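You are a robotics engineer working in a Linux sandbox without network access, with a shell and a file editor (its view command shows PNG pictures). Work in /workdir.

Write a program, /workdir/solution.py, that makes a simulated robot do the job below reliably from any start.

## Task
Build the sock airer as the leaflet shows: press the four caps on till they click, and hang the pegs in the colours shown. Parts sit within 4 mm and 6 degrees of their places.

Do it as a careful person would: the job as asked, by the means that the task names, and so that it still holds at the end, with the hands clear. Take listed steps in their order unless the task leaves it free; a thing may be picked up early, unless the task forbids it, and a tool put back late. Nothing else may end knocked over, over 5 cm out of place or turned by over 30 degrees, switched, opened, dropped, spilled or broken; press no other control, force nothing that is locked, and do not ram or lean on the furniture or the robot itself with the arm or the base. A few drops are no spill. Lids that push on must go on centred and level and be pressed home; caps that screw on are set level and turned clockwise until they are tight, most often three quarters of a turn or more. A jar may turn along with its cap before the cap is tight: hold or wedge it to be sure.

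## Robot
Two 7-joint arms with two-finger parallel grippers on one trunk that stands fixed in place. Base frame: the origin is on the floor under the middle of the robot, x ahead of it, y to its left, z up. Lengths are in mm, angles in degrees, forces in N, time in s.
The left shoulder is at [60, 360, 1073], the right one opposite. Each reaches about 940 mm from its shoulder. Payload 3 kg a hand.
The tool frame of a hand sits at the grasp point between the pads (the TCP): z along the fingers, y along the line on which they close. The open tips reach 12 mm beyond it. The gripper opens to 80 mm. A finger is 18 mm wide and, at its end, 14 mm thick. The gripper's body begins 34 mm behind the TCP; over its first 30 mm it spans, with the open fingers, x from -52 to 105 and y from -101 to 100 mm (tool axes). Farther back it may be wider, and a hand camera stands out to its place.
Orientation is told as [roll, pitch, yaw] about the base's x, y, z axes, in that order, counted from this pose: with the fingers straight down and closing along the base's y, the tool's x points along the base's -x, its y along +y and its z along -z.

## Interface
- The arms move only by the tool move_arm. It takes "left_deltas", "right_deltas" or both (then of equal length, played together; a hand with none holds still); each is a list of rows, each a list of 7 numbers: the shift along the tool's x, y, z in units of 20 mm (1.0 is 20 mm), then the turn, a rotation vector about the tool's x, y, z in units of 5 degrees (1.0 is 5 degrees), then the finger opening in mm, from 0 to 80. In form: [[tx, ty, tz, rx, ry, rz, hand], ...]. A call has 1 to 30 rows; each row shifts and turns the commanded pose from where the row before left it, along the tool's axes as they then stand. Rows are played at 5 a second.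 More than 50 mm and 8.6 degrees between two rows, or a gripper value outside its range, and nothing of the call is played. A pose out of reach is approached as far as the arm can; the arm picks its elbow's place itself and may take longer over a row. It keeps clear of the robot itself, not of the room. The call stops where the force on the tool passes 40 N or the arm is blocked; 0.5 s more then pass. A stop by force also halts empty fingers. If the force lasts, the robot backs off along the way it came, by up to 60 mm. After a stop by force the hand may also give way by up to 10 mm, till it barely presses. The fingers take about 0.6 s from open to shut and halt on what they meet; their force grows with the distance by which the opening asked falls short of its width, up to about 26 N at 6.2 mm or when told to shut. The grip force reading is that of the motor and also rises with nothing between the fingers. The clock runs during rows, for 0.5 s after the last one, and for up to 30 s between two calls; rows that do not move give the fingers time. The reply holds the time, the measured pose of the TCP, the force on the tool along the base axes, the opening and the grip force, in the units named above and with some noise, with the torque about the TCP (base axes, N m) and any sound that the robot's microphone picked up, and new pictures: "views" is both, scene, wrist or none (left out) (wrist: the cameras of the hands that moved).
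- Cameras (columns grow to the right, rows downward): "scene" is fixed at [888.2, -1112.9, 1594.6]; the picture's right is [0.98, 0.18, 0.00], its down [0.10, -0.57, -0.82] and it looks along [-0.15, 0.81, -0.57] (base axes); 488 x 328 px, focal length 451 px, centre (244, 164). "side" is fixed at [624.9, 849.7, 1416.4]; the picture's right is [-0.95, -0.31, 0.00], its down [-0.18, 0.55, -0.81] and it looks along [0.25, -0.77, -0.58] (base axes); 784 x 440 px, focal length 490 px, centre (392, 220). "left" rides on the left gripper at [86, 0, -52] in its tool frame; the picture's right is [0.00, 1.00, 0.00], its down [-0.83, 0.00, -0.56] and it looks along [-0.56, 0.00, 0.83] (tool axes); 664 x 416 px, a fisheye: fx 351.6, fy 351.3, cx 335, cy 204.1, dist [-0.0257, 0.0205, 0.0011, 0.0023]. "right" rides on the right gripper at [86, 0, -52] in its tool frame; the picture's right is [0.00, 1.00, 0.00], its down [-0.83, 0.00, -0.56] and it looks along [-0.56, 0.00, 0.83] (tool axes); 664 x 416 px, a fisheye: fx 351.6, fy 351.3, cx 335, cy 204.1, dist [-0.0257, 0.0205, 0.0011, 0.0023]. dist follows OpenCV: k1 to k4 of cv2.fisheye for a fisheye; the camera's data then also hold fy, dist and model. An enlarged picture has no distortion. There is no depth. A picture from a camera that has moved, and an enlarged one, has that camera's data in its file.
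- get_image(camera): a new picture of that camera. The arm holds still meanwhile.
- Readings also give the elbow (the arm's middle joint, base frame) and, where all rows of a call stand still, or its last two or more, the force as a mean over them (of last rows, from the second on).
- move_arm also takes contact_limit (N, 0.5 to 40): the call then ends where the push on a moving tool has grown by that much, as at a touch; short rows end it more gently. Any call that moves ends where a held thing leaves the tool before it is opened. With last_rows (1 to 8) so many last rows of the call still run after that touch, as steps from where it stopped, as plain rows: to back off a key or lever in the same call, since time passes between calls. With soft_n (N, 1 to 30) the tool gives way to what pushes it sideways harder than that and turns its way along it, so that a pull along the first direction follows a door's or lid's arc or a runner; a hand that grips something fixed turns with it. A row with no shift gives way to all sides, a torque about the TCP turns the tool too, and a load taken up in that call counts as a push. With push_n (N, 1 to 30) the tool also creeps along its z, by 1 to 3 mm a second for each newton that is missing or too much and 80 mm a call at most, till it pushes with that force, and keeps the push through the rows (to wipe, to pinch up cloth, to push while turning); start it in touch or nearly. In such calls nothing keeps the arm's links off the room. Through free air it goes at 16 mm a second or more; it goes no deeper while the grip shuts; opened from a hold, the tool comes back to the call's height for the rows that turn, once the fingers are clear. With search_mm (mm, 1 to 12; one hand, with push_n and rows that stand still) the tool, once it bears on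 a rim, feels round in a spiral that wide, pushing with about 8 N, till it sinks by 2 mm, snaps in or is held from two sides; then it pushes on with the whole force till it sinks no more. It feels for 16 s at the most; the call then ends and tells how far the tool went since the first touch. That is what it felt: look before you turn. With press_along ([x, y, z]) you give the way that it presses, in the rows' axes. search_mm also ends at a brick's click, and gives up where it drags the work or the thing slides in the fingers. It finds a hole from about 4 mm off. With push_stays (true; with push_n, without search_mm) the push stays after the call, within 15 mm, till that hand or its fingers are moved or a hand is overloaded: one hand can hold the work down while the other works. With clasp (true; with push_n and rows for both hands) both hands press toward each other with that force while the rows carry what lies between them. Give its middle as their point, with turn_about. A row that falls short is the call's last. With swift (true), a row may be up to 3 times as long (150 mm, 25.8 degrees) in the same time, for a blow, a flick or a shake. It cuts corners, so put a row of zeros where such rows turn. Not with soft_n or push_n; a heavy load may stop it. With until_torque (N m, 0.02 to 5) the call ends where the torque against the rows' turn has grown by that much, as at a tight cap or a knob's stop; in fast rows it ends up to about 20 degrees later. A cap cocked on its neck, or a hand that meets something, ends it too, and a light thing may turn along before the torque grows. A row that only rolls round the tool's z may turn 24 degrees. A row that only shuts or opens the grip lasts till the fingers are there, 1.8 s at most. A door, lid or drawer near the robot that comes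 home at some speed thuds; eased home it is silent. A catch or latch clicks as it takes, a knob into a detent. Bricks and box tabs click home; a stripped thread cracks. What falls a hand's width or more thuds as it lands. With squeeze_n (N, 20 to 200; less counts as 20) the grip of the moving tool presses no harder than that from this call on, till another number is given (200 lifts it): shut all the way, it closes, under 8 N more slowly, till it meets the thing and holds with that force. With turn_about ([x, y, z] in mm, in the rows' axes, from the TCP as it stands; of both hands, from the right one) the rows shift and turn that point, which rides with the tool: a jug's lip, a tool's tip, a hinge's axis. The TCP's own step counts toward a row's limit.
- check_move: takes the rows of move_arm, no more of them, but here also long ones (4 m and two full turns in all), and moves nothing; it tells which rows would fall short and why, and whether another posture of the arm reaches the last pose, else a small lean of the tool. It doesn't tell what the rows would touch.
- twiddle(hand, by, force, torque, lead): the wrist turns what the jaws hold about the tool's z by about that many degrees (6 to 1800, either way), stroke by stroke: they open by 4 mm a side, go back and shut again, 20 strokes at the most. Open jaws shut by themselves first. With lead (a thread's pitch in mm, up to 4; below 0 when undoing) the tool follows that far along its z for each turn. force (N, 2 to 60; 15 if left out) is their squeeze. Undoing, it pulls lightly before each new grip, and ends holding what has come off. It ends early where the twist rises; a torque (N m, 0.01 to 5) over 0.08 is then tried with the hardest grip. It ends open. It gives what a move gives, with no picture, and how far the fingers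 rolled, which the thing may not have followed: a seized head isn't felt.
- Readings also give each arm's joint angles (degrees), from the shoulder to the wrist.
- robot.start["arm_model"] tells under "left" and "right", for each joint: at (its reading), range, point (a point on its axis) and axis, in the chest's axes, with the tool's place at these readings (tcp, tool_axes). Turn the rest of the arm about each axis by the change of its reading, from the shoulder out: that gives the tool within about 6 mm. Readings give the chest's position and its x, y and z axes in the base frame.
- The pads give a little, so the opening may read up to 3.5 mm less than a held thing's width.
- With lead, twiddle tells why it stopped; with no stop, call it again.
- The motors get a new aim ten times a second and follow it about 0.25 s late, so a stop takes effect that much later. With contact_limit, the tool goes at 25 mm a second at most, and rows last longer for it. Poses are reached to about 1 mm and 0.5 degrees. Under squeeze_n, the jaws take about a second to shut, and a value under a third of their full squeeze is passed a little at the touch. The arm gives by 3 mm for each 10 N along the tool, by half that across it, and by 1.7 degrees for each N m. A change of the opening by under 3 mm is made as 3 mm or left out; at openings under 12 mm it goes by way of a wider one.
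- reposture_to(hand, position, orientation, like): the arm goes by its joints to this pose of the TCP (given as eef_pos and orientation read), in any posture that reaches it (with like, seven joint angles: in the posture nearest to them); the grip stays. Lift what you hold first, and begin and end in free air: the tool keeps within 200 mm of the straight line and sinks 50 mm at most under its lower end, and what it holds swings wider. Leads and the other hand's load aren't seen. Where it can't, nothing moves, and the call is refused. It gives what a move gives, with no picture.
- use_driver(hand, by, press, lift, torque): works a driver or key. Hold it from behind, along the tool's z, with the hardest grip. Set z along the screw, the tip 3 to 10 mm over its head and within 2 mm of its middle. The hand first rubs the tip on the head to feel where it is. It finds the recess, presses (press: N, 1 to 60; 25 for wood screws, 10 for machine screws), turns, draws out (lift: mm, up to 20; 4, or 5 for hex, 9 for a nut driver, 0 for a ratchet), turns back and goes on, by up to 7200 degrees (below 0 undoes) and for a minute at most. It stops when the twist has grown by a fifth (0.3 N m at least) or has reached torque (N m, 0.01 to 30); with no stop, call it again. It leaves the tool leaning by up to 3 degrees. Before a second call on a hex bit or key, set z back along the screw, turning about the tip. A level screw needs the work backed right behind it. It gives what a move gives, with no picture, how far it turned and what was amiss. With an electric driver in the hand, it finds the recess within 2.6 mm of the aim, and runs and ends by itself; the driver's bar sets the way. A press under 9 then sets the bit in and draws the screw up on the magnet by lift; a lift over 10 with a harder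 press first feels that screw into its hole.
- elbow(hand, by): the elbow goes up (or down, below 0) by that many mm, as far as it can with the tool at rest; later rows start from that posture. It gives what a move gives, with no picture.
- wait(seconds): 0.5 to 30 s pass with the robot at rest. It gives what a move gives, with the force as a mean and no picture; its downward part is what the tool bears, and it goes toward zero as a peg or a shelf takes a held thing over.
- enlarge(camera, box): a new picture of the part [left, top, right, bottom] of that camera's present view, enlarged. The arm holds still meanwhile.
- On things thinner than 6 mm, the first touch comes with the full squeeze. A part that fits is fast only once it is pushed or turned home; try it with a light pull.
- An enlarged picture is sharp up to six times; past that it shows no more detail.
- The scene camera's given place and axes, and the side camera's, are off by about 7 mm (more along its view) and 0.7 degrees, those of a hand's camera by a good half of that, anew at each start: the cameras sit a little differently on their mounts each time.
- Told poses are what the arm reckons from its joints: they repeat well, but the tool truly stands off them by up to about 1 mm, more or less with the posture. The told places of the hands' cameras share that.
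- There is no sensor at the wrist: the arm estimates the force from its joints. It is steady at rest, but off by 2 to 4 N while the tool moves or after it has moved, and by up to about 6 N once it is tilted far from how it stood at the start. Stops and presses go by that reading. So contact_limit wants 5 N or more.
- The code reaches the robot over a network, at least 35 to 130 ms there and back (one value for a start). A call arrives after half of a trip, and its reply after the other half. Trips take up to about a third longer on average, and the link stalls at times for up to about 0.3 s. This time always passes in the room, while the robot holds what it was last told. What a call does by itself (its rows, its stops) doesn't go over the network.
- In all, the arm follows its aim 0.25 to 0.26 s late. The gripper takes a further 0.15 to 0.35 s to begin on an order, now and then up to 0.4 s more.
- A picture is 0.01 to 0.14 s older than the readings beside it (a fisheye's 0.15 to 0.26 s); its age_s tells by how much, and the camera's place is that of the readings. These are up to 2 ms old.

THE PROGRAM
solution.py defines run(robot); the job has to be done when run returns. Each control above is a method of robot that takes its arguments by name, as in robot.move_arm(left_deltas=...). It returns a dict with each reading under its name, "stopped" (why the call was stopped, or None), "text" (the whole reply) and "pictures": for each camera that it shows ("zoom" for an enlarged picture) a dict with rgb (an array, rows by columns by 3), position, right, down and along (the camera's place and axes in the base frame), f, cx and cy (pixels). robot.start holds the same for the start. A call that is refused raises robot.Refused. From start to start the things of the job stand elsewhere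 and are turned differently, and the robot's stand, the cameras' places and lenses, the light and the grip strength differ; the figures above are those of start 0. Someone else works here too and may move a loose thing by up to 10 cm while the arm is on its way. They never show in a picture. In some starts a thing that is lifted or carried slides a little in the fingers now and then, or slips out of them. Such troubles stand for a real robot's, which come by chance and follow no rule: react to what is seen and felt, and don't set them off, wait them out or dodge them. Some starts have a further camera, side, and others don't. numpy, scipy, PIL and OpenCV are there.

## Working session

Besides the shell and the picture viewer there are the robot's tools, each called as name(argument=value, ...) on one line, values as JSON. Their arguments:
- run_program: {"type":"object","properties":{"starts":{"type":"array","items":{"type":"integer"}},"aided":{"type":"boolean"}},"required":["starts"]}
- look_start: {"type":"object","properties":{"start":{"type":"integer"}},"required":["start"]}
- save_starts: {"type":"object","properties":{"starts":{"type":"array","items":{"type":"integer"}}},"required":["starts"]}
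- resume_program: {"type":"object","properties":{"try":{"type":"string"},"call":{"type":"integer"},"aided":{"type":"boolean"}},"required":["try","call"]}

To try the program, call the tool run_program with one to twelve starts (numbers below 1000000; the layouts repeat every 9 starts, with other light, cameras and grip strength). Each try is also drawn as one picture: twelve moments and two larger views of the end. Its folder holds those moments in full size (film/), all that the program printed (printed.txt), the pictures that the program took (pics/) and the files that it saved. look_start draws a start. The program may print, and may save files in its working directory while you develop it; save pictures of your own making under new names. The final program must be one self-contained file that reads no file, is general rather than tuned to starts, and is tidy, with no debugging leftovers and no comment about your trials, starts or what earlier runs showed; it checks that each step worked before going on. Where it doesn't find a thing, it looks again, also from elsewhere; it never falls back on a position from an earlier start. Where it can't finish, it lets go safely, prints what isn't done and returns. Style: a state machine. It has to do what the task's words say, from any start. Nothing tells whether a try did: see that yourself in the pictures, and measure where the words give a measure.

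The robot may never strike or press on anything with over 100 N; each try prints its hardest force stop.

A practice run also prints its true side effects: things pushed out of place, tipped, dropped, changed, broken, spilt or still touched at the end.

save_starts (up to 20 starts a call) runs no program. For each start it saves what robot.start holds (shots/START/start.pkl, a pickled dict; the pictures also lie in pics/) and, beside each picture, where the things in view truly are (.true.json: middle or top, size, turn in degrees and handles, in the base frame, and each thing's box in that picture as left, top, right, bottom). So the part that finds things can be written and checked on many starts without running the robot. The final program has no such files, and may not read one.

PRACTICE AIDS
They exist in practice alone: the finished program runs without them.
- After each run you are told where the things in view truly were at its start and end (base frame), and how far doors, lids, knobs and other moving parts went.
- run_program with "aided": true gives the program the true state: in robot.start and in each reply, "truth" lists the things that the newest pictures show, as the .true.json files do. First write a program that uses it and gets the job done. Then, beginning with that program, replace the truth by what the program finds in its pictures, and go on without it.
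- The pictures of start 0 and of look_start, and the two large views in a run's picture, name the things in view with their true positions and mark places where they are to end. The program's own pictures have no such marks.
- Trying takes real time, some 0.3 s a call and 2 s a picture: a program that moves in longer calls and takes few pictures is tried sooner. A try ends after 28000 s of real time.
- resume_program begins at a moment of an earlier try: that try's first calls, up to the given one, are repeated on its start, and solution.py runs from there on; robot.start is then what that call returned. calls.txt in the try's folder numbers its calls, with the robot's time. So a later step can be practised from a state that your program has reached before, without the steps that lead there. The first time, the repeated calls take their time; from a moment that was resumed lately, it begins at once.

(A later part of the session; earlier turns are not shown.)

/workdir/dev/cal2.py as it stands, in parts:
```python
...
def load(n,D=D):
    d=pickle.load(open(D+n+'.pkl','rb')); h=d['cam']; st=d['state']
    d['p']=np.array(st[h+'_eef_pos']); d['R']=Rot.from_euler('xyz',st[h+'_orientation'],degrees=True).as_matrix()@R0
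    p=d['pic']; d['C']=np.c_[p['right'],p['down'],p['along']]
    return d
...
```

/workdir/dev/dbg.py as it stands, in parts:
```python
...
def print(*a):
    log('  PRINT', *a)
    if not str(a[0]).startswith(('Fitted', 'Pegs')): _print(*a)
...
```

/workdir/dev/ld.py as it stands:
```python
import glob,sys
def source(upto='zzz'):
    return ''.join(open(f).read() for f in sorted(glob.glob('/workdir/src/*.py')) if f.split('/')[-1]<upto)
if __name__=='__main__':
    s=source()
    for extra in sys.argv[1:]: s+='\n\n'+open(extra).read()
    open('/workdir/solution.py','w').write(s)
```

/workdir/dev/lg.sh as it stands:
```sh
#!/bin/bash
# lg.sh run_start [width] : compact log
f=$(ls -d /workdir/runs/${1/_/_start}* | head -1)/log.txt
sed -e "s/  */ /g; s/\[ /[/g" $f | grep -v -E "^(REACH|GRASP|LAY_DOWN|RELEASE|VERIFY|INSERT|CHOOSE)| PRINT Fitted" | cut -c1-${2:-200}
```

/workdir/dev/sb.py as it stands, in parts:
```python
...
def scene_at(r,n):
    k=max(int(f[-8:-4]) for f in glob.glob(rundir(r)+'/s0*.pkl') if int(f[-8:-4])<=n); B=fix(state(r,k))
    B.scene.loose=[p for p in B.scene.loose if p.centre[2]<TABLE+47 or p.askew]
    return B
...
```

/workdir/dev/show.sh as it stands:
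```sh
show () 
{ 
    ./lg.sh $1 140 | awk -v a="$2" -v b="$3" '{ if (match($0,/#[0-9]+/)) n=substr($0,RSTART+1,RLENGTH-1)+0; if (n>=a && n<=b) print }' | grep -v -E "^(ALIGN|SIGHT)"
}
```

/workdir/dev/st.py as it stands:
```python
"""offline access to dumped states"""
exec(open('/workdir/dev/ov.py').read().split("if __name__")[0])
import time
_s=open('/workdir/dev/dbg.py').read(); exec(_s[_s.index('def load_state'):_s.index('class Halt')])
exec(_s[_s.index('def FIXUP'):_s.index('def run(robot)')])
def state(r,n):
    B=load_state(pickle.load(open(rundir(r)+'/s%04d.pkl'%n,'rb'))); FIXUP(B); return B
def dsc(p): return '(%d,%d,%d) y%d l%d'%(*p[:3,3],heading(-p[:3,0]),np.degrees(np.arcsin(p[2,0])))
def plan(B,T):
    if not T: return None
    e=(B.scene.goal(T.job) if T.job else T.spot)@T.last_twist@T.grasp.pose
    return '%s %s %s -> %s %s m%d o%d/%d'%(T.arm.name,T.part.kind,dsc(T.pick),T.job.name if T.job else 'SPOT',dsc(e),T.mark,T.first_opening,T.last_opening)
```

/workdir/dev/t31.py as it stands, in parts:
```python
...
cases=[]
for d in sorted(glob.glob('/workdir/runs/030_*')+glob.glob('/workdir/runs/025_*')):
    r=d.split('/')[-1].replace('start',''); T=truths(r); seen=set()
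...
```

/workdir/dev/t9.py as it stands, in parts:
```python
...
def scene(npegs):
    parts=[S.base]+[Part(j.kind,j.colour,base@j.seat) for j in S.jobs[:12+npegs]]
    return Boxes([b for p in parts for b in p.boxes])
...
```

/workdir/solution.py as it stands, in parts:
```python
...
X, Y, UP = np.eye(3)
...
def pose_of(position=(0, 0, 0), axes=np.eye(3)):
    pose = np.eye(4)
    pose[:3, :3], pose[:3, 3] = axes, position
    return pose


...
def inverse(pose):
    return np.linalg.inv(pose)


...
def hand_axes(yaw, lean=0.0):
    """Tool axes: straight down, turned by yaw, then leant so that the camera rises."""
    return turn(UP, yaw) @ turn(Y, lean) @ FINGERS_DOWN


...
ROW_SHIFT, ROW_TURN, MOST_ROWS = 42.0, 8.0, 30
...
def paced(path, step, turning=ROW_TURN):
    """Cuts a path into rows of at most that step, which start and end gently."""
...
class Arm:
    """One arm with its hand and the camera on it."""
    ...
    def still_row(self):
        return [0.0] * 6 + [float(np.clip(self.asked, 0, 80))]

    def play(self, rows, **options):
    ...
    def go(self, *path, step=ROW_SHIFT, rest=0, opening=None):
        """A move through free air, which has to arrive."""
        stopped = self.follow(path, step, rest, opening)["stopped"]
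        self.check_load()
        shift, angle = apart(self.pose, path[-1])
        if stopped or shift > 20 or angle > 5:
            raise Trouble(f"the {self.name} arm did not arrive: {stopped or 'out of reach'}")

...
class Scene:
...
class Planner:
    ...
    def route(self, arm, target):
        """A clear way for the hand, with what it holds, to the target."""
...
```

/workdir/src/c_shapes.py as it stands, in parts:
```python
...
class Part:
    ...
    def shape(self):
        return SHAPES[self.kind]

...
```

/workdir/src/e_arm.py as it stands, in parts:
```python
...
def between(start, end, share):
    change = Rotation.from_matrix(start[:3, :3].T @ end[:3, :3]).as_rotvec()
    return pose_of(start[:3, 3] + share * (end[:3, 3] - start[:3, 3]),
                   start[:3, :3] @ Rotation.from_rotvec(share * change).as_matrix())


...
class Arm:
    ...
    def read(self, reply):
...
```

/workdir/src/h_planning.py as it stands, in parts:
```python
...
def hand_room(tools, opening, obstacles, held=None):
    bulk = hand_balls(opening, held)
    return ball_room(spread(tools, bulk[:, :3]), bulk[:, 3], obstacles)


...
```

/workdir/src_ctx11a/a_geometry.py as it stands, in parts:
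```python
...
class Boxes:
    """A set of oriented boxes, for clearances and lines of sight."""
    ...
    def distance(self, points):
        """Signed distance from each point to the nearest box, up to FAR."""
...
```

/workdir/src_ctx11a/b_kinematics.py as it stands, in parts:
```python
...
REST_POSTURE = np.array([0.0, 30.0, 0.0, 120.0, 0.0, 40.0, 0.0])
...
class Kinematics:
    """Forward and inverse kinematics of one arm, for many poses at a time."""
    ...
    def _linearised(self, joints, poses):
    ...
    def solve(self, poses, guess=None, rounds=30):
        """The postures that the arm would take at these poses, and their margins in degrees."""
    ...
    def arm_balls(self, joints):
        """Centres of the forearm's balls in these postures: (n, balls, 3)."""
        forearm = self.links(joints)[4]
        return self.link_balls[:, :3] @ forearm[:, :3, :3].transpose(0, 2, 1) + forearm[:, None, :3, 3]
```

```bash
cd /workdir/dev; export OMP_NUM_THREADS=1; cat > t40.py <<'E'
exec(open('/workdir/dev/st.py').read())
for r,n,name in (('030_300',574,'right'),('030_300',596,'right'),('030_303',275,'left')):
    B=state(r,n); a=[a for a in B.arms if a.name==name][0]; k=a.kinematics
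    j,m=k.solve([a.pose]); print(r,n,dsc(a.pose),'real',a.joints,'model',j[0],m)
    for lab,J in (('real',a.joints[None]),('model',j)):
        c=k.arm_balls(J)[0]
        for p in B.scene.airer+B.scene.loose:
            d=Boxes(p.boxes).distance(c)-k.link_balls[:,3]
            if d.min()<30: print('  ',lab,p.kind,p.centre,'ball',d.argmin(),c[d.argmin()],d.min())
            h=hand_room(a.pose,a.opening,Boxes(p.boxes))
            if lab=='real' and h<15: print('   hand',p.kind,p.centre,h)
E
python3 t40.py; source show.sh; show 030_300 545 640 | grep -E "TROUBLE|HAUL|FALLEN|!!|WAY|PLAN|PRINT|STOCK" | cut -c1-140
```

```text
030_300 574 (717,-196,786) y65 l-18 real [ 23.   43.6 -10.3 101.9  44.6  29.3 -87.5] model [-13.76  47.3   27.   104.61 -10.9   22.01 -52.05] [43.7]
   real leg [ 612.   -128.11  852.01] ball 2 [ 632.62 -154.46 1004.03] -1.348907470703125
   real rail [ 683.27 -127.63  926.  ] ball 2 [ 632.62 -154.46 1004.03] 18.845123291015625
   real bar [610.8    4.59 938.  ] ball 2 [ 632.62 -154.46 1004.03] 8.265716552734375
   real cap [ 611.16 -123.41  953.75] ball 2 [ 632.62 -154.46 1004.03] -7.566364288330078
   model leg [ 612.   -128.11  852.01] ball 2 [ 584.45 -200.97  982.59] 20.91613006591797
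   model rail [ 683.27 -127.63  926.  ] ball 2 [ 584.45 -200.97  982.59] 26.87133026123047
   model bar [610.8    4.59 938.  ] ball 2 [ 584.45 -200.97  982.59] 21.440040588378906
   model cap [ 611.16 -123.41  953.75] ball 2 [ 584.45 -200.97  982.59] 17.735328674316406
030_300 596 (716,-196,784) y65 l-18 real [ 25.1  44.  -12.6 101.9  48.1  30.  -90.1] model [-14.47  47.6   27.59 104.9  -11.21  21.43 -52.44] [43.4]
   real leg [ 612.28 -128.08  852.01] ball 2 [ 634.7  -154.23 1003.3 ] -1.4495925903320312
   real rail [ 683.55 -127.44  926.  ] ball 2 [ 634.7  -154.23 1003.3 ] 18.103164672851562
   real bar [610.78   4.61 938.  ] ball 2 [ 634.7  -154.23 1003.3 ] 7.795196533203125
   real cap [ 611.43 -123.39  953.75] ball 2 [ 634.7  -154.23 1003.3 ] -7.7759552001953125
   model leg [ 612.28 -128.08  852.01] ball 2 [ 583.11 -202.66  980.83] 22.38477325439453
   model rail [ 683.55 -127.44  926.  ] ball 2 [ 583.11 -202.66  980.83] 27.384483337402344
   model bar [610.78   4.61 938.  ] ball 2 [ 583.11 -202.66  980.83] 22.318748474121094
   model cap [ 611.43 -123.39  953.75] ball 2 [ 583.11 -202.66  980.83] 19.287704467773438
030_303 275 (683,289,810) y-91 l9 real [  47.9   46.   -41.7  108.2   30.8   39.2 -101. ] model [ -1.81  35.95   9.95 108.72 -25.86  37.81 -64.93] [55.05]
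   real leg [616.13 132.13 852.01] ball 2 [602.35 169.14 997.63] -3.3334312438964844
 TROUBLE the peg has slipped from the right hand
 PRINT Setback in ALIGN: the peg has slipped from the right hand
TAKE_STOCK #561 t=975
 STOCK {'peg': 4} base [684.6 -1.7] 0 cpu 6
 FALLEN peg red [706.8 -169.3 756.6] axis [-42. 83. 36.] askew
TAKE_STOCK #568 t=996
 STOCK {'peg': 4} base [685.6 1.1] 0 cpu 8
 FALLEN peg red [707.6 -168.9 754.8] axis [-41. 86. 32.] askew
 PLAN right peg (717,-189) y65 l-18 -> SPOT (684,-326) y149 l-3 m40 o64/32 cpu 1s
 TROUBLE the right arm did not arrive: stopped in row 1 (right hand): the arm was blocked (forearm on something outside); the commanded pose
 PRINT Setback in GRASP: the right arm did not arrive: stopped in row 1 (right hand): the arm was blocked (forearm on something outside); th
TAKE_STOCK #583 t=1031
 STOCK {'peg': 4} base [685.1 -2.2] 0 cpu 6
 FALLEN peg red [706.7 -169.2 756.5] axis [-42. 83. 36.] askew
TAKE_STOCK #590 t=1052
 STOCK {'peg': 4} base [685.6 1.2] 0 cpu 9
 FALLEN peg red [707.6 -168.8 754.6] axis [-41. 86. 32.] askew
 PLAN right peg (717,-189) y65 l-18 -> SPOT (684,-326) y149 l-3 m40 o64/32 cpu 1s
 TROUBLE the right arm did not arrive: stopped in row 1 (right hand): the arm was blocked (forearm on something outside); the commanded pose
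 PRINT Setback in GRASP: the right arm did not arrive: stopped in row 1 (right hand): the arm was blocked (forearm on something outside); th
TAKE_STOCK #605 t=1088
 STOCK {'peg': 4} base [684.9 -2.5] 0 cpu 6
 FALLEN peg red [706.9 -169.2 756.6] axis [-42. 83. 37.] askew
TAKE_STOCK #612 t=1109
 STOCK {'peg': 4} base [685.7 1.2] 0 cpu 10
 FALLEN peg red [707.7 -169. 754.8] axis [-41. 85. 32.] askew
 PLAN right peg (710,-174) y90 l-18 -> SPOT (668,-317) y149 l-3 m35 o42/32 cpu 1s
TAKE_STOCK #636 t=1162
 STOCK {'peg': 4} base [684.9 -1.5] 0 cpu 8
 FALLEN peg red [665.3 -316.2 748.2] axis [-87. 49. 6.] 
 PLAN right peg (844,-318) y119 l9 -> red peg 1 of the near bar (609,76) y135 l9 m61 o32/32 cpu 1s
```

```bash
cd /workdir/dev; export OMP_NUM_THREADS=1; cat > t41.py <<'E'
exec(open('/workdir/dev/st.py').read())
rows=[]
for d in sorted(glob.glob('/workdir/runs/030_*')):
    r=d.split('/')[-1].replace('_start','_')
    for f in sorted(glob.glob(d+'/s0*.pkl')):
        n=int(f[-8:-4]); B=state(r,n)
        for a in B.arms:
            if a.parked: continue
            k=a.kinematics; j,m=k.solve([a.pose]); j2,_=k.solve([a.pose],[a.joints],60)
            dev=np.linalg.norm(k.arm_balls(j)-k.arm_balls(a.joints[None]),axis=2)[0]
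            rows.append((dev[2],dev[-1],r,n,a.name,dsc(a.pose),a.joints,j[0],j2[0]))
D=np.array([x[:2] for x in rows]); print(len(D),np.percentile(D,[50,75,90,95,99,100],axis=0).T)
np.set_printoptions(precision=0)
for x in sorted(rows,key=lambda x:-x[0])[:40]: print('%d %d'%x[:2],*x[2:])
E
python3 t41.py; cat kfit.py | head -50
```

```text
822 [[  6.91  18.15  38.98  58.63 112.59 170.21]
 [ 28.3   66.49 131.01 195.4  374.06 461.5 ]]
170 278 030_308 821 right (593,-3,988) y61 l-49 [   8.   15.   29.  121.   91.   13. -114.] [-33.  36.  61. 131. -29.  -8. -19.] [  15.   14.   21.  121.   92.   15. -114.]
119 270 030_308 193 left (568,-131,857) y0 l-50 [ 81.  46. -40. 105. -65.  16. 119.] [102.  66. -58. 110.  21.   4.  56.] [102.  66. -58. 110.  21.   4.  56.]
117 387 030_303 177 left (614,-78,856) y-90 l-51 [  40.   39.   -9.  101.   88.   46. -126.] [-23.  70.  62. 107. -21.  14. -65.] [-23.  70.  62. 107. -21.  14. -65.]
114 335 030_300 124 left (612,-84,857) y-90 l-50 [  26.   39.    8.  101.   77.   37. -122.] [-21.  69.  61. 107. -20.  14. -63.] [-21.  69.  61. 107. -20.  14. -63.]
113 453 030_303 262 left (616,136,874) y-90 l-50 [  39.   30.  -30.  117.   83.   64. -137.] [-55.  66.  68. 123. -19.  26. -78.] [-55.  66.  68. 123. -19.  26. -78.]
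113 461 030_303 270 left (616,177,856) y-90 l-51 [  35.   32.  -31.  118.   83.   66. -141.] [-60.  68.  67. 124. -19.  27. -83.] [-60.  68.  67. 124. -19.  27. -83.]
113 457 030_303 252 left (616,138,874) y-90 l-50 [  40.   31.  -32.  118.   83.   65. -137.] [-56.  66.  68. 124. -19.  26. -78.] [-56.  66.  68. 124. -19.  26. -78.]
112 459 030_300 202 left (612,175,843) y-90 l-56 [  21.   32.  -17.  118.   82.   66. -145.] [-62.  74.  67. 124. -19.  27. -86.] [-62.  74.  67. 124. -19.  27. -86.]
112 438 030_309 219 left (614,173,843) y-89 l-55 [  15.   31.   -9.  118.   79.   61. -143.] [-61.  73.  67. 124. -19.  27. -85.] [-61.  73.  67. 124. -19.  27. -85.]
112 365 030_303 167 left (615,-117,874) y-90 l-51 [  44.   41.  -10.   97.   86.   45. -121.] [-17.  68.  61. 103. -19.  14. -63.] [-17.  68.  61. 103. -19.  14. -63.]
111 303 030_309 150 left (615,-81,857) y-90 l-50 [  14.   41.   22.  101.   69.   31. -121.] [-22.  69.  61. 107. -21.  13. -64.] [-22.  69.  61. 107. -21.  13. -64.]
110 368 030_303 157 left (613,-114,876) y-90 l-50 [  46.   40.  -12.   97.   86.   46. -120.] [-17.  68.  61. 103. -18.  15. -63.] [-17.  68.  61. 103. -18.  15. -63.]
109 408 030_311 206 left (617,169,857) y-89 l-50 [  15.   28.   -7.  118.   74.   56. -138.] [-58.  67.  67. 124. -18.  27. -81.] [-58.  67.  67. 124. -18.  27. -81.]
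107 298 030_311 133 left (615,-85,857) y-90 l-49 [  16.   41.   21.  101.   68.   31. -119.] [-21.  68.  60. 106. -19.  14. -64.] [-21.  68.  60. 106. -19.  14. -64.]
106 407 030_307 196 left (617,179,855) y-89 l-51 [  14.   29.   -7.  118.   73.   58. -138.] [-60.  67.  67. 123. -17.  29. -84.] [-60.  67.  67. 123. -17.  29. -84.]
106 375 030_304 242 left (613,167,857) y-90 l-50 [  -1.   28.   10.  119.   68.   50. -136.] [-58.  67.  67. 124. -19.  27. -81.] [-58.  67.  67. 124. -19.  27. -81.]
105 289 030_309 130 left (615,-120,875) y-90 l-50 [  20.   42.   20.   97.   68.   30. -116.] [-16.  68.  60. 103. -19.  14. -62.] [-16.  68.  60. 103. -19.  14. -62.]
105 271 030_302 124 left (617,-83,856) y-89 l-51 [   6.   45.   33.  102.   61.   26. -118.] [-22.  70.  61. 106. -21.  14. -64.] [-22.  70.  61. 106. -21.  14. -64.]
105 230 030_311 395 right (594,-148,998) y-135 l33 [ -64.   23.   81.  139.  -26.   10. -189.] [   2.    2.   22.  136.   46.   15. -243.] [ -67.   43.   85.  134.  -65.   24. -163.]
104 284 030_309 140 left (615,-122,874) y-89 l-50 [  20.   42.   21.   97.   67.   30. -115.] [-15.  68.  60. 102. -18.  14. -62.] [-15.  68.  60. 102. -18.  14. -62.]
100 239 030_308 777 right (739,-100,987) y60 l-50 [ -9.  30.  32. 105.  60.  21. -99.] [-39.  52.  64. 110. -15.  10. -47.] [-39.  52.  64. 110. -15.  10. -47.]
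98 238 030_305 366 right (598,-142,1000) y-134 l30 [ -63.   26.   81.  136.  -32.   16. -185.] [  -2.    3.   25.  135.   37.   17. -235.] [ -65.   43.   85.  132.  -62.   28. -165.]
97 251 030_307 125 left (615,-74,856) y-90 l-50 [   2.   45.   36.  103.   55.   25. -115.] [-22.  69.  61. 107. -20.  15. -65.] [-22.  69.  61. 107. -20.  15. -65.]
97 317 030_302 197 left (615,171,843) y-89 l-55 [ -30.   38.   39.  120.   56.   41. -135.] [-61.  74.  67. 124. -19.  26. -85.] [-61.  74.  67. 124. -19.  26. -85.]
95 308 030_308 255 left (614,165,858) y-90 l-49 [ -23.   32.   35.  121.   55.   40. -130.] [-58.  66.  67. 124. -19.  27. -81.] [-58.  66.  67. 124. -19.  27. -81.]
95 309 030_301 241 left (615,169,856) y-89 l-51 [ -26.   34.   37.  121.   55.   40. -130.] [-59.  68.  67. 124. -19.  27. -82.] [-59.  68.  67. 124. -19.  27. -82.]
94 301 030_305 192 left (613,176,843) y-90 l-56 [ -35.   40.   44.  121.   53.   38. -134.] [-62.  74.  67. 124. -20.  27. -86.] [-62.  74.  67. 124. -20.  27. -86.]
89 202 030_308 829 right (673,-276,799) y58 l-26 [ -7.  35.  15. 118.  47.  17. -98.] [-38.  45.  40. 121. -16.  11. -52.] [-38.  45.  40. 121. -16.  11. -52.]
82 190 030_305 130 left (613,-83,857) y-89 l-50 [  -7.   52.   48.  105.   39.   17. -105.] [-21.  69.  61. 107. -21.  13. -63.] [-21.  69.  61. 107. -21.  13. -63.]
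78 150 030_301 413 right (676,-193,787) y59 l-29 [-14.  42.  30. 117.  32.   8. -85.] [-29.  50.  39. 118. -20.   6. -45.] [-29.  50.  39. 118. -20.   6. -45.]
74 215 030_300 596 right (716,-196,784) y65 l-18 [ 25.  44. -13. 102.  48.  30. -90.] [-14.  48.  28. 105. -11.  21. -52.] [-14.  48.  28. 105. -11.  21. -52.]
71 243 030_303 275 left (683,289,810) y-91 l9 [  48.   46.  -42.  108.   31.   39. -101.] [ -2.  36.  10. 109. -26.  38. -65.] [ -2.  36.  10. 109. -26.  38. -65.]
70 201 030_300 574 right (717,-196,786) y65 l-18 [ 23.  44. -10. 102.  45.  29. -88.] [-14.  47.  27. 105. -11.  22. -52.] [-14.  47.  27. 105. -11.  22. -52.]
67 218 030_300 236 left (667,307,783) y-89 l0 [  33.   41.  -28.  111.   33.   35. -106.] [-13.  38.  17. 112. -20.  32. -72.] [-13.  38.  17. 112. -20.  32. -72.]
66 101 030_310 319 right (664,-330,787) y-149 l30 [ -30.   42.   24.  126.  -36.   -9. -188.] [ -38.   46.   28.  118.  -76.   -3. -155.] [ -38.   46.   28.  118.  -76.   -3. -155.]
62 126 030_307 51 right (612,3,841) y0 l-29 [ 53.  35. -22. 116. -37.   8.  73.] [ 69.  40. -34. 118.   4.   5.  41.] [ 69.  40. -34. 118.   4.   5.  41.]
62 154 030_301 93 left (720,-128,857) y0 l-50 [ 59.  59. -30.  78. -45.  16.  92.] [ 74.  69. -49.  82.   4.  11.  60.] [ 74.  69. -49.  82.   4.  11.  60.]
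62 195 030_300 212 left (626,325,785) y-89 l9 [ 38.  37. -31. 121.  18.  30. -93.] [ -5.  32.   9. 120. -28.  32. -62.] [ -5.  32.   9. 120. -28.  32. -62.]
61 141 030_304 151 left (614,-88,857) y-89 l-49 [-11.  56.  52. 106.  24.  14. -94.] [-20.  69.  60. 106. -20.  14. -63.] [-20.  69.  60. 106. -20.  14. -63.]
61 197 030_309 254 left (667,307,782) y-89 l0 [  29.   40.  -24.  111.   28.   35. -102.] [-12.  38.  17. 112. -20.  33. -72.] [-12.  38.  17. 112. -20.  33. -72.]
import ld,pickle,re,glob
exec(ld.source('c'))
np.set_printoptions(precision=2,suppress=True,linewidth=200)
D=pickle.load(open('/workdir/shots/0/start.pkl','rb'))
chest=pose_of(D['chest position'],np.array(D['chest axes']).T)
K={h:Kinematics(D['arm_model'][h],chest,s) for h,s in(('left',-1),('right',1))}
for h in K: print(K[h].link_balls[:3])
data=[]
for f in glob.glob('/workdir/runs/00[3-6]*/printed.txt'):
    for l in open(f):
        m=re.match(r'(left|right) t=.* q \[([^\]]*)\]',l)
        if m: data.append((m[1],np.array(m[2].split(),float)))
data=[d for d in data if d[1][3]>40]
print(len(data))
from scipy.optimize import least_squares
def pred():
    out=[]
    for h in K:
        Q=np.array([q for a,q in data if a==h]); P=K[h].links(Q)[-1]@K[h].tool
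        q,m=K[h].solve(P); out.append(np.c_[Q,q-Q,m])
    return np.vstack(out)
o=pred(); print(o[:,7:14].std(0),abs(o[:,7:14]).max(0))
def f(x):
    POSTURE_WEIGHTS[:]=np.exp(np.r_[0,x[:6]]); POSTURE_WEIGHTS[:]/=POSTURE_WEIGHTS.max(); REST_POSTURE[[0,1,2,4,5,6]]=x[6:]*30
    return np.r_[pred()[:,9],x[:6]*2,(x[6:]-[0,0,0,0,1.6,0])*2]
s=least_squares(f,np.r_[np.zeros(6),0,0,0,0,1.6,0],diff_step=None,max_nfev=20); f(s.x); print(POSTURE_WEIGHTS,REST_POSTURE)
o=pred(); print(o[:,7:14].std(0),abs(o[:,7:14]).max(0)); print(o[np.argsort(-abs(o[:,9]))[:8]].round().astype(int))
```

```bash
cd /workdir/dev; cat > x_post.py <<'E'

import pickle
def run(robot):
    arms=[Arm(robot,'right'),Arm(robot,'left')]; scene=Scene(); P=Planner(scene,arms); out=[]
    rng=np.random.default_rng(int(abs(robot.start['left_eef_pos'][0])*10))
    for a in arms: a.go(*P.route(a,a.parking))
    for a in arms:
        T=[(616,177,-90,-50),(683,290,-90,9),(616,-85,-90,-50),(660,180,0,-15),(717,196,-65,-18),(598,142,134,30),(673,276,-58,-26),(700,100,0,30),(700,300,90,10),(568,-131,0,-50)]
        for x,y,yaw,lean in T:
            s=a.side
            target=pose_of((x,s*y,900),hand_axes(s*yaw,lean))
            try: way=P.route(a,target)
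            except Trouble as e: print(e); continue
            poses=[a.pose]+paced([a.pose]+way,ROW_SHIFT)
            rows=[]
            for b,c in zip(poses,poses[1:]):
                ch=inverse(b)@c; rows.append([*ch[:3,3]/20,*Rotation.from_matrix(ch[:3,:3]).as_rotvec(degrees=True)/5,80])
            q0=a.joints; r=a.play(rows); out.append((a.name,'move',q0,poses,a.joints,a.pose,r['time'],r['stopped']))
            q0=a.joints; p=a.pose; r=a.play([a.still_row()]*10); out.append((a.name,'still',q0,[p]*11,a.joints,a.pose,r['time'],r['stopped']))
            if rng.random()<.6:
                q0=a.joints; p=a.pose; r=a.play([[0,0,-.1,0,0,0,80],[0,0,.1,0,0,0,80]]*5); out.append((a.name,'wig',q0,[p]+[p@pose_of(-2*UP),p]*5,a.joints,a.pose,r['time'],r['stopped']))
        a.go(*P.route(a,a.parking))
    pickle.dump((robot.start['arm_model'],robot.start['chest position'],robot.start['chest axes'],out),open('post.pkl','wb'))
E
python3 ld.py x_post.py; tail -30 ../solution.py | head -5
```

```text
        return State.DONE


def run(robot):
    Builder(robot).run()
```

run_program(starts=[0,1], aided=true)

```text
start 0: the program ran to its end; ended at 182 s after 59 calls; force stops 0; side effects: none; picture: runs/031_start0/film.png
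truly, at the start (base frame, mm): teal airer base middle [836.0, 13.0, 758.0], turned -97.0 degrees; white airer leg middle [852.0, 216.0, 748.0], turned -84.0 degrees; white airer leg middle [830.0, 269.0, 748.0], turned -87.0 degrees; white airer leg middle [830.0, 310.0, 748.0], turned -90.0 degrees; white airer leg middle [849.0, 353.0, 748.0], turned -84.0 degrees; grey end rail middle [624.0, 291.0, 746.0], turned 3.0 degrees; wooden peg bar middle [619.0, -12.0, 746.0], turned -88.0 degrees; grey end rail middle [682.0, 244.0, 746.0], turned -7.0 degrees; wooden peg bar middle [681.0, -43.0, 746.0], turned -86.0 degrees; red dolly peg middle [826.0, -249.0, 786.0], turned -76.0 degrees; red dolly peg middle [790.0, -304.0, 786.0], turned -76.0 degrees; yellow dolly peg middle [769.0, -216.0, 786.0], turned -76.0 degrees; yellow dolly peg middle [848.0, -336.0, 786.0], turned -76.0 degrees; purple dolly peg middle [801.0, -347.0, 786.0], turned -76.0 degrees; purple dolly peg middle [815.0, -205.0, 786.0], turned -76.0 degrees; blue dolly peg middle [837.0, -292.0, 786.0], turned -76.0 degrees
truly, at the end (base frame, mm): teal airer base middle [836.0, 13.0, 758.0], turned -97.0 degrees; white airer leg middle [852.0, 216.0, 748.0], turned -84.0 degrees; white airer leg middle [830.0, 269.0, 748.0], turned -87.0 degrees; white airer leg middle [830.0, 310.0, 748.0], turned -90.0 degrees; white airer leg middle [849.0, 353.0, 748.0], turned -84.0 degrees; grey end rail middle [624.0, 291.0, 746.0], turned 3.0 degrees; wooden peg bar middle [619.0, -12.0, 746.0], turned -88.0 degrees; grey end rail middle [682.0, 244.0, 746.0], turned -7.0 degrees; wooden peg bar middle [681.0, -43.0, 746.0], turned -86.0 degrees; red dolly peg middle [826.0, -249.0, 786.0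], turned -76.0 degrees; red dolly peg middle [790.0, -304.0, 786.0], turned -76.0 degrees; yellow dolly peg middle [769.0, -216.0, 786.0], turned -76.0 degrees; yellow dolly peg middle [848.0, -336.0, 786.0], turned -76.0 degrees; purple dolly peg middle [801.0, -347.0, 786.0], turned -76.0 degrees; purple dolly peg middle [815.0, -205.0, 786.0], turned -76.0 degrees; blue dolly peg middle [837.0, -292.0, 786.0], turned -76.0 degrees

start 1: the program ran to its end; ended at 164 s after 52 calls; force stops 0; side effects: none; picture: runs/031_start1/film.png
truly, at the start (base frame, mm): teal airer base middle [848.0, 16.0, 758.0], turned -102.0 degrees; white airer leg middle [843.0, 221.0, 748.0], turned -87.0 degrees; white airer leg middle [830.0, 260.0, 748.0], turned -90.0 degrees; white airer leg middle [818.0, 305.0, 748.0], turned -86.0 degrees; white airer leg middle [825.0, 387.0, 748.0], turned -95.0 degrees; grey end rail middle [625.0, 284.0, 746.0], turned -2.0 degrees; wooden peg bar middle [640.0, -95.0, 746.0], turned -93.0 degrees; grey end rail middle [678.0, 301.0, 746.0], turned 0.0 degrees; wooden peg bar middle [687.0, 0.0, 746.0], turned -90.0 degrees; red dolly peg middle [875.0, -291.0, 786.0], turned -104.0 degrees; red dolly peg middle [818.0, -323.0, 786.0], turned -104.0 degrees; yellow dolly peg middle [839.0, -236.0, 786.0], turned -104.0 degrees; yellow dolly peg middle [854.0, -378.0, 786.0], turned -104.0 degrees; purple dolly peg middle [807.0, -367.0, 786.0], turned -104.0 degrees; purple dolly peg middle [886.0, -247.0, 786.0], turned -104.0 degrees; blue dolly peg middle [864.0, -335.0, 786.0], turned -104.0 degrees
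truly, at the end (base frame, mm): teal airer base middle [848.0, 16.0, 758.0], turned -102.0 degrees; white airer leg middle [843.0, 221.0, 748.0], turned -87.0 degrees; white airer leg middle [830.0, 260.0, 748.0], turned -90.0 degrees; white airer leg middle [818.0, 305.0, 748.0], turned -86.0 degrees; white airer leg middle [825.0, 387.0, 748.0], turned -95.0 degrees; grey end rail middle [625.0, 284.0, 746.0], turned -2.0 degrees; wooden peg bar middle [640.0, -95.0, 746.0], turned -93.0 degrees; grey end rail middle [678.0, 301.0, 746.0], turned 0.0 degrees; wooden peg bar middle [687.0, 0.0, 746.0], turned -90.0 degrees; red dolly peg middle [875.0, -291.0, 786.0], turned -104.0 degrees; red dolly peg middle [818.0, -323.0, 786.0], turned -104.0 degrees; yellow dolly peg middle [839.0, -236.0, 786.0], turned -104.0 degrees; yellow dolly peg middle [854.0, -378.0, 786.0], turned -104.0 degrees; purple dolly peg middle [807.0, -367.0, 786.0], turned -104.0 degrees; purple dolly peg middle [886.0, -247.0, 786.0], turned -104.0 degrees; blue dolly peg middle [864.0, -335.0, 786.0], turned -104.0 degrees
```

```bash
cd /workdir/dev; export OMP_NUM_THREADS=1; cat > t42.py <<'E'
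import ld,pickle
exec(ld.source('c'))
np.set_printoptions(precision=0,suppress=True,linewidth=200)
model,cp,ca,out=pickle.load(open('/workdir/runs/031_start0/post.pkl','rb'))
chest=pose_of(cp,np.array(ca).T); K={h:Kinematics(model[h],chest,s) for h,s in(('left',-1),('right',1))}
print(K['left'].low,K['left'].high,K['right'].low,K['right'].high)
t0=0
for name,what,q0,poses,q1,p,t,st in out:
    j,m=K[name].solve([p])
    if name=='left': print(name,what,len(poses)-1,'dt %.1f'%(t-t0),p[:3,3],q1,'model',j[0] if what=='move' else '',st or '')
    t0=t
E
python3 t42.py
```

```text
[-164.  -99. -164.    6. -164.  -33. -209.] [164.  99. 164. 174. 164. 179. 119.] [-164.  -99. -164.    6. -164.  -33. -209.] [164.  99. 164. 174. 164. 179. 119.]
left move 20 dt 9.3 [617. 177. 900.] [ -12.   24.   21.  121.   61.   49. -130.] model [-62.  63.  72. 125. -17.  30. -80.] 
left still 10 dt 2.6 [617. 177. 900.] [ -12.   24.   21.  121.   61.   49. -130.] model  
left wig 10 dt 2.6 [617. 177. 900.] [ -12.   24.   21.  121.   61.   49. -130.] model  
left move 10 dt 2.7 [684. 290. 901.] [ 13.  26.  -5. 108.  -9.  47. -76.] model [ -2.  27.  11. 108. -19.  48. -70.] 
left still 10 dt 2.6 [684. 290. 901.] [ 13.  26.  -5. 109.  -9.  47. -76.] model  
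left move 15 dt 3.6 [617. -86. 898.] [  -6.   46.   48.  106.   39.   20. -101.] model [-22.  64.  63. 107. -18.  16. -62.] 
left still 10 dt 2.7 [617. -86. 898.] [  -6.   46.   47.  106.   39.   20. -101.] model  
left wig 10 dt 2.5 [617. -86. 898.] [  -6.   46.   48.  106.   39.   20. -101.] model  
left move 15 dt 3.7 [660. 180. 901.] [ 39.  23. -22. 121.   8.  23.  13.] model [ 19.  22.  -2. 121.  -9.  23.  25.] 
left still 10 dt 2.6 [660. 180. 901.] [ 39.  23. -22. 121.   8.  23.  13.] model  
left wig 10 dt 2.5 [660. 180. 901.] [ 39.  23. -21. 121.   8.  23.  13.] model  
left move 11 dt 2.9 [717. 195. 900.] [  6.  30.   6. 106.  20.  35. -69.] model [-13.  33.  27. 107.   1.  33. -57.] 
left still 10 dt 2.5 [717. 197. 900.] [  6.  30.   6. 106.  20.  35. -69.] model  
left wig 10 dt 2.7 [717. 196. 900.] [  6.  30.   6. 106.  20.  35. -69.] model  
left move 23 dt 5.2 [598. 140. 900.] [ -30.   25.   45.  137.  -27.   -0. -190.] model [ -43.   35.   56.  132.  -65.    8. -162.] 
left still 10 dt 2.6 [598. 140. 900.] [ -30.   25.   45.  137.  -27.   -0. -190.] model  
left wig 10 dt 2.6 [598. 140. 900.] [ -30.   25.   45.  137.  -27.   -0. -190.] model  
left move 24 dt 5.4 [673. 276. 900.] [-20.  23.  26. 122.  27.  24. -78.] model [-38.  29.  44. 123.   7.  21. -64.] 
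left still 10 dt 2.7 [673. 276. 900.] [-20.  23.  26. 122.  27.  24. -79.] model  
left move 14 dt 3.4 [701. 100. 900.] [ 17.  62.   5.  44.   6. 102.  20.] model [ 16.  62.   6.  44.   5. 102.  21.] 
left still 10 dt 2.6 [701. 101. 899.] [ 17.  62.   5.  44.   6. 102.  20.] model  
left wig 10 dt 2.6 [701. 101. 900.] [ 17.  63.   5.  43.   6. 102.  20.] model  
left move 14 dt 3.4 [700. 299. 900.] [ 15.  28. -12. 106.  22.  47.  79.] model [ 11.  28.  -8. 106.  19.  47.  80.] 
left still 10 dt 2.6 [700. 299. 899.] [ 15.  28. -12. 106.  22.  47.  79.] model  
left move 16 dt 3.8 [ 569. -131.  901.] [ 91.  46. -51. 109. -44.  12. 101.] model [104.  60. -60. 112.  17.   7.  56.] 
left still 10 dt 2.6 [ 569. -131.  901.] [ 91.  46. -51. 109. -44.  12. 101.] model  
left wig 10 dt 2.6 [ 569. -131.  901.] [ 91.  46. -51. 109. -44.  12. 101.] model  
```

```bash
cd /workdir/dev; export OMP_NUM_THREADS=1; cat > t43.py <<'E'
import ld,pickle,sys
exec(ld.source('f'))
from scipy.optimize import least_squares
np.set_printoptions(precision=2,suppress=True,linewidth=200)
S=[]
for st in (0,1):
    model,cp,ca,out=pickle.load(open('/workdir/runs/031_start%d/post.pkl'%st,'rb'))
    chest=pose_of(cp,np.array(ca).T); K={h:Kinematics(model[h],chest,s) for h,s in(('left',-1),('right',1))}
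    for h in K:
        M=[o for o in out if o[0]==h and o[1]=='move' and not o[7]]
        n=50; P=[]
        for o in M:
            p=o[3]; at=np.linspace(0,len(p)-1-1e-6,n+1); P.append([between(p[int(a)],p[int(a)+1],a%1) for a in at])
        S.append((K[h],np.array([o[2] for o in M]),np.array(P),np.array([o[4] for o in M]),np.array([len(o[3])-1 for o in M])))
def sim(x,mode):
    W=np.exp(np.r_[0,x[:6]]); rest=REST_POSTURE+30*x[6:13]; G=np.exp(np.r_[0,x[13:19]]); res=[]
    for k,q0,P,q1,rows in S:
        q=q0.copy()
        for i in range(1,P.shape[1]):
            J,e=k._linearised(q,P[:,i])
            JW=J*W; gram=JW@J.transpose(0,2,1)+1e-4*np.eye(6)
            main=np.einsum('nab,na->nb',JW,np.linalg.solve(gram,e[...,None])[...,0])
            gain={'motion':np.linalg.norm(main,axis=1),'task':np.linalg.norm(e,axis=1),'rows':rows/50/8}[mode]*np.exp(x[19])
            pull=-gain[:,None]*G*np.radians(q-rest)
            pull-=np.einsum('nab,na->nb',JW,np.linalg.solve(gram,np.einsum('nab,nb->na',J,pull)[...,None])[...,0])
            q=q+np.degrees(main+pull)
        res.append(q-q1)
    return np.vstack(res)
if __name__=='__main__':
  x=np.zeros(20); x[19]=-9; r=sim(x,'task'); print('no pull',r.std(0),abs(r).max(0))
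  for mode in ('motion','task','rows'):
    for free in ([19],[19,7,11,12],[0,1,2,3,4,5,19],list(range(6,20)),list(range(20))):
        def full(z):
            x=np.zeros(20); x[free]=z; return x
        s=least_squares(lambda z:np.r_[sim(full(z),mode)[:,[2,4]].ravel(),z*1.5],np.zeros(len(free)),max_nfev=12); r=sim(full(s.x),mode)
        print(mode,len(free),r.std(0)[[2,4]],abs(r).max(0)[[2,4]],s.x,flush=True)
E
timeout 560 python3 t43.py
```

```text
no pull [0.88 0.31 0.86 0.27 1.42 0.37 1.14] [2.45 0.89 2.41 0.9  7.12 1.   6.22]
motion 1 [0.81 1.05] [2.17 4.5 ] [-3.73]
motion 4 [0.84 1.04] [2.22 4.45] [-3.5  -0.32  0.51 -0.68]
motion 7 [0.69 0.87] [2.06 3.95] [-0.06 -0.11 -0.02 -0.03 -0.06 -0.05 -3.62]
motion 14 [0.84 0.83] [2.12 3.85] [ 0.54  0.39 -0.12 -0.08  0.33 -0.   -0.12  1.82 -1.06  0.01 -0.32  1.36 -1.14 -1.78]
motion 20 [0.68 0.79] [2.14 3.66] [ 0.21  0.03  0.35  0.06 -0.07  0.06  0.25  0.11  0.19 -0.03  0.65  0.46 -0.44  0.07 -0.54  0.05 -0.04  1.4  -0.46 -1.95]
task 1 [0.79 1.03] [2.01 4.38] [-3.75]
task 4 [0.82 1.02] [2.09 4.37] [-3.51 -0.48  0.34 -0.73]
task 7 [0.65 0.81] [1.88 3.63] [ 0.04 -0.12  0.07 -0.03 -0.06 -0.05 -3.63]
task 14 [0.89 0.84] [1.97 3.66] [ 0.45 -0.07 -0.2  -0.08  0.41 -0.1  -0.14  1.03 -0.78 -0.   -0.28  1.49 -0.72 -2.02]
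task 20 [0.66 0.77] [2.08 3.56] [ 0.26  0.03  0.31  0.06 -0.02  0.06  0.21 -0.04  0.17 -0.05  0.71  0.51 -0.43  0.06 -0.41  0.03 -0.08  1.26 -0.49 -1.85]
rows 1 [0.8  1.05] [1.96 4.39] [-3.78]
rows 4 [0.83 1.03] [1.96 4.33] [-3.48 -0.52  0.37 -0.87]
rows 7 [0.68 0.82] [2.  3.7] [ 0.02 -0.12  0.08 -0.03 -0.08 -0.05 -3.65]
rows 14 [0.87 0.81] [1.95 3.51] [ 0.54  0.16 -0.23 -0.07  0.35 -0.14 -0.12  1.23 -0.83 -0.04 -0.29  1.52 -0.84 -1.91]
rows 20 [0.66 0.76] [2.12 3.51] [ 0.21  0.06  0.33  0.07 -0.02  0.08  0.28 -0.03  0.13 -0.04  0.68  0.34 -0.4   0.07 -0.44  0.03 -0.04  1.43 -0.5  -1.73]
```

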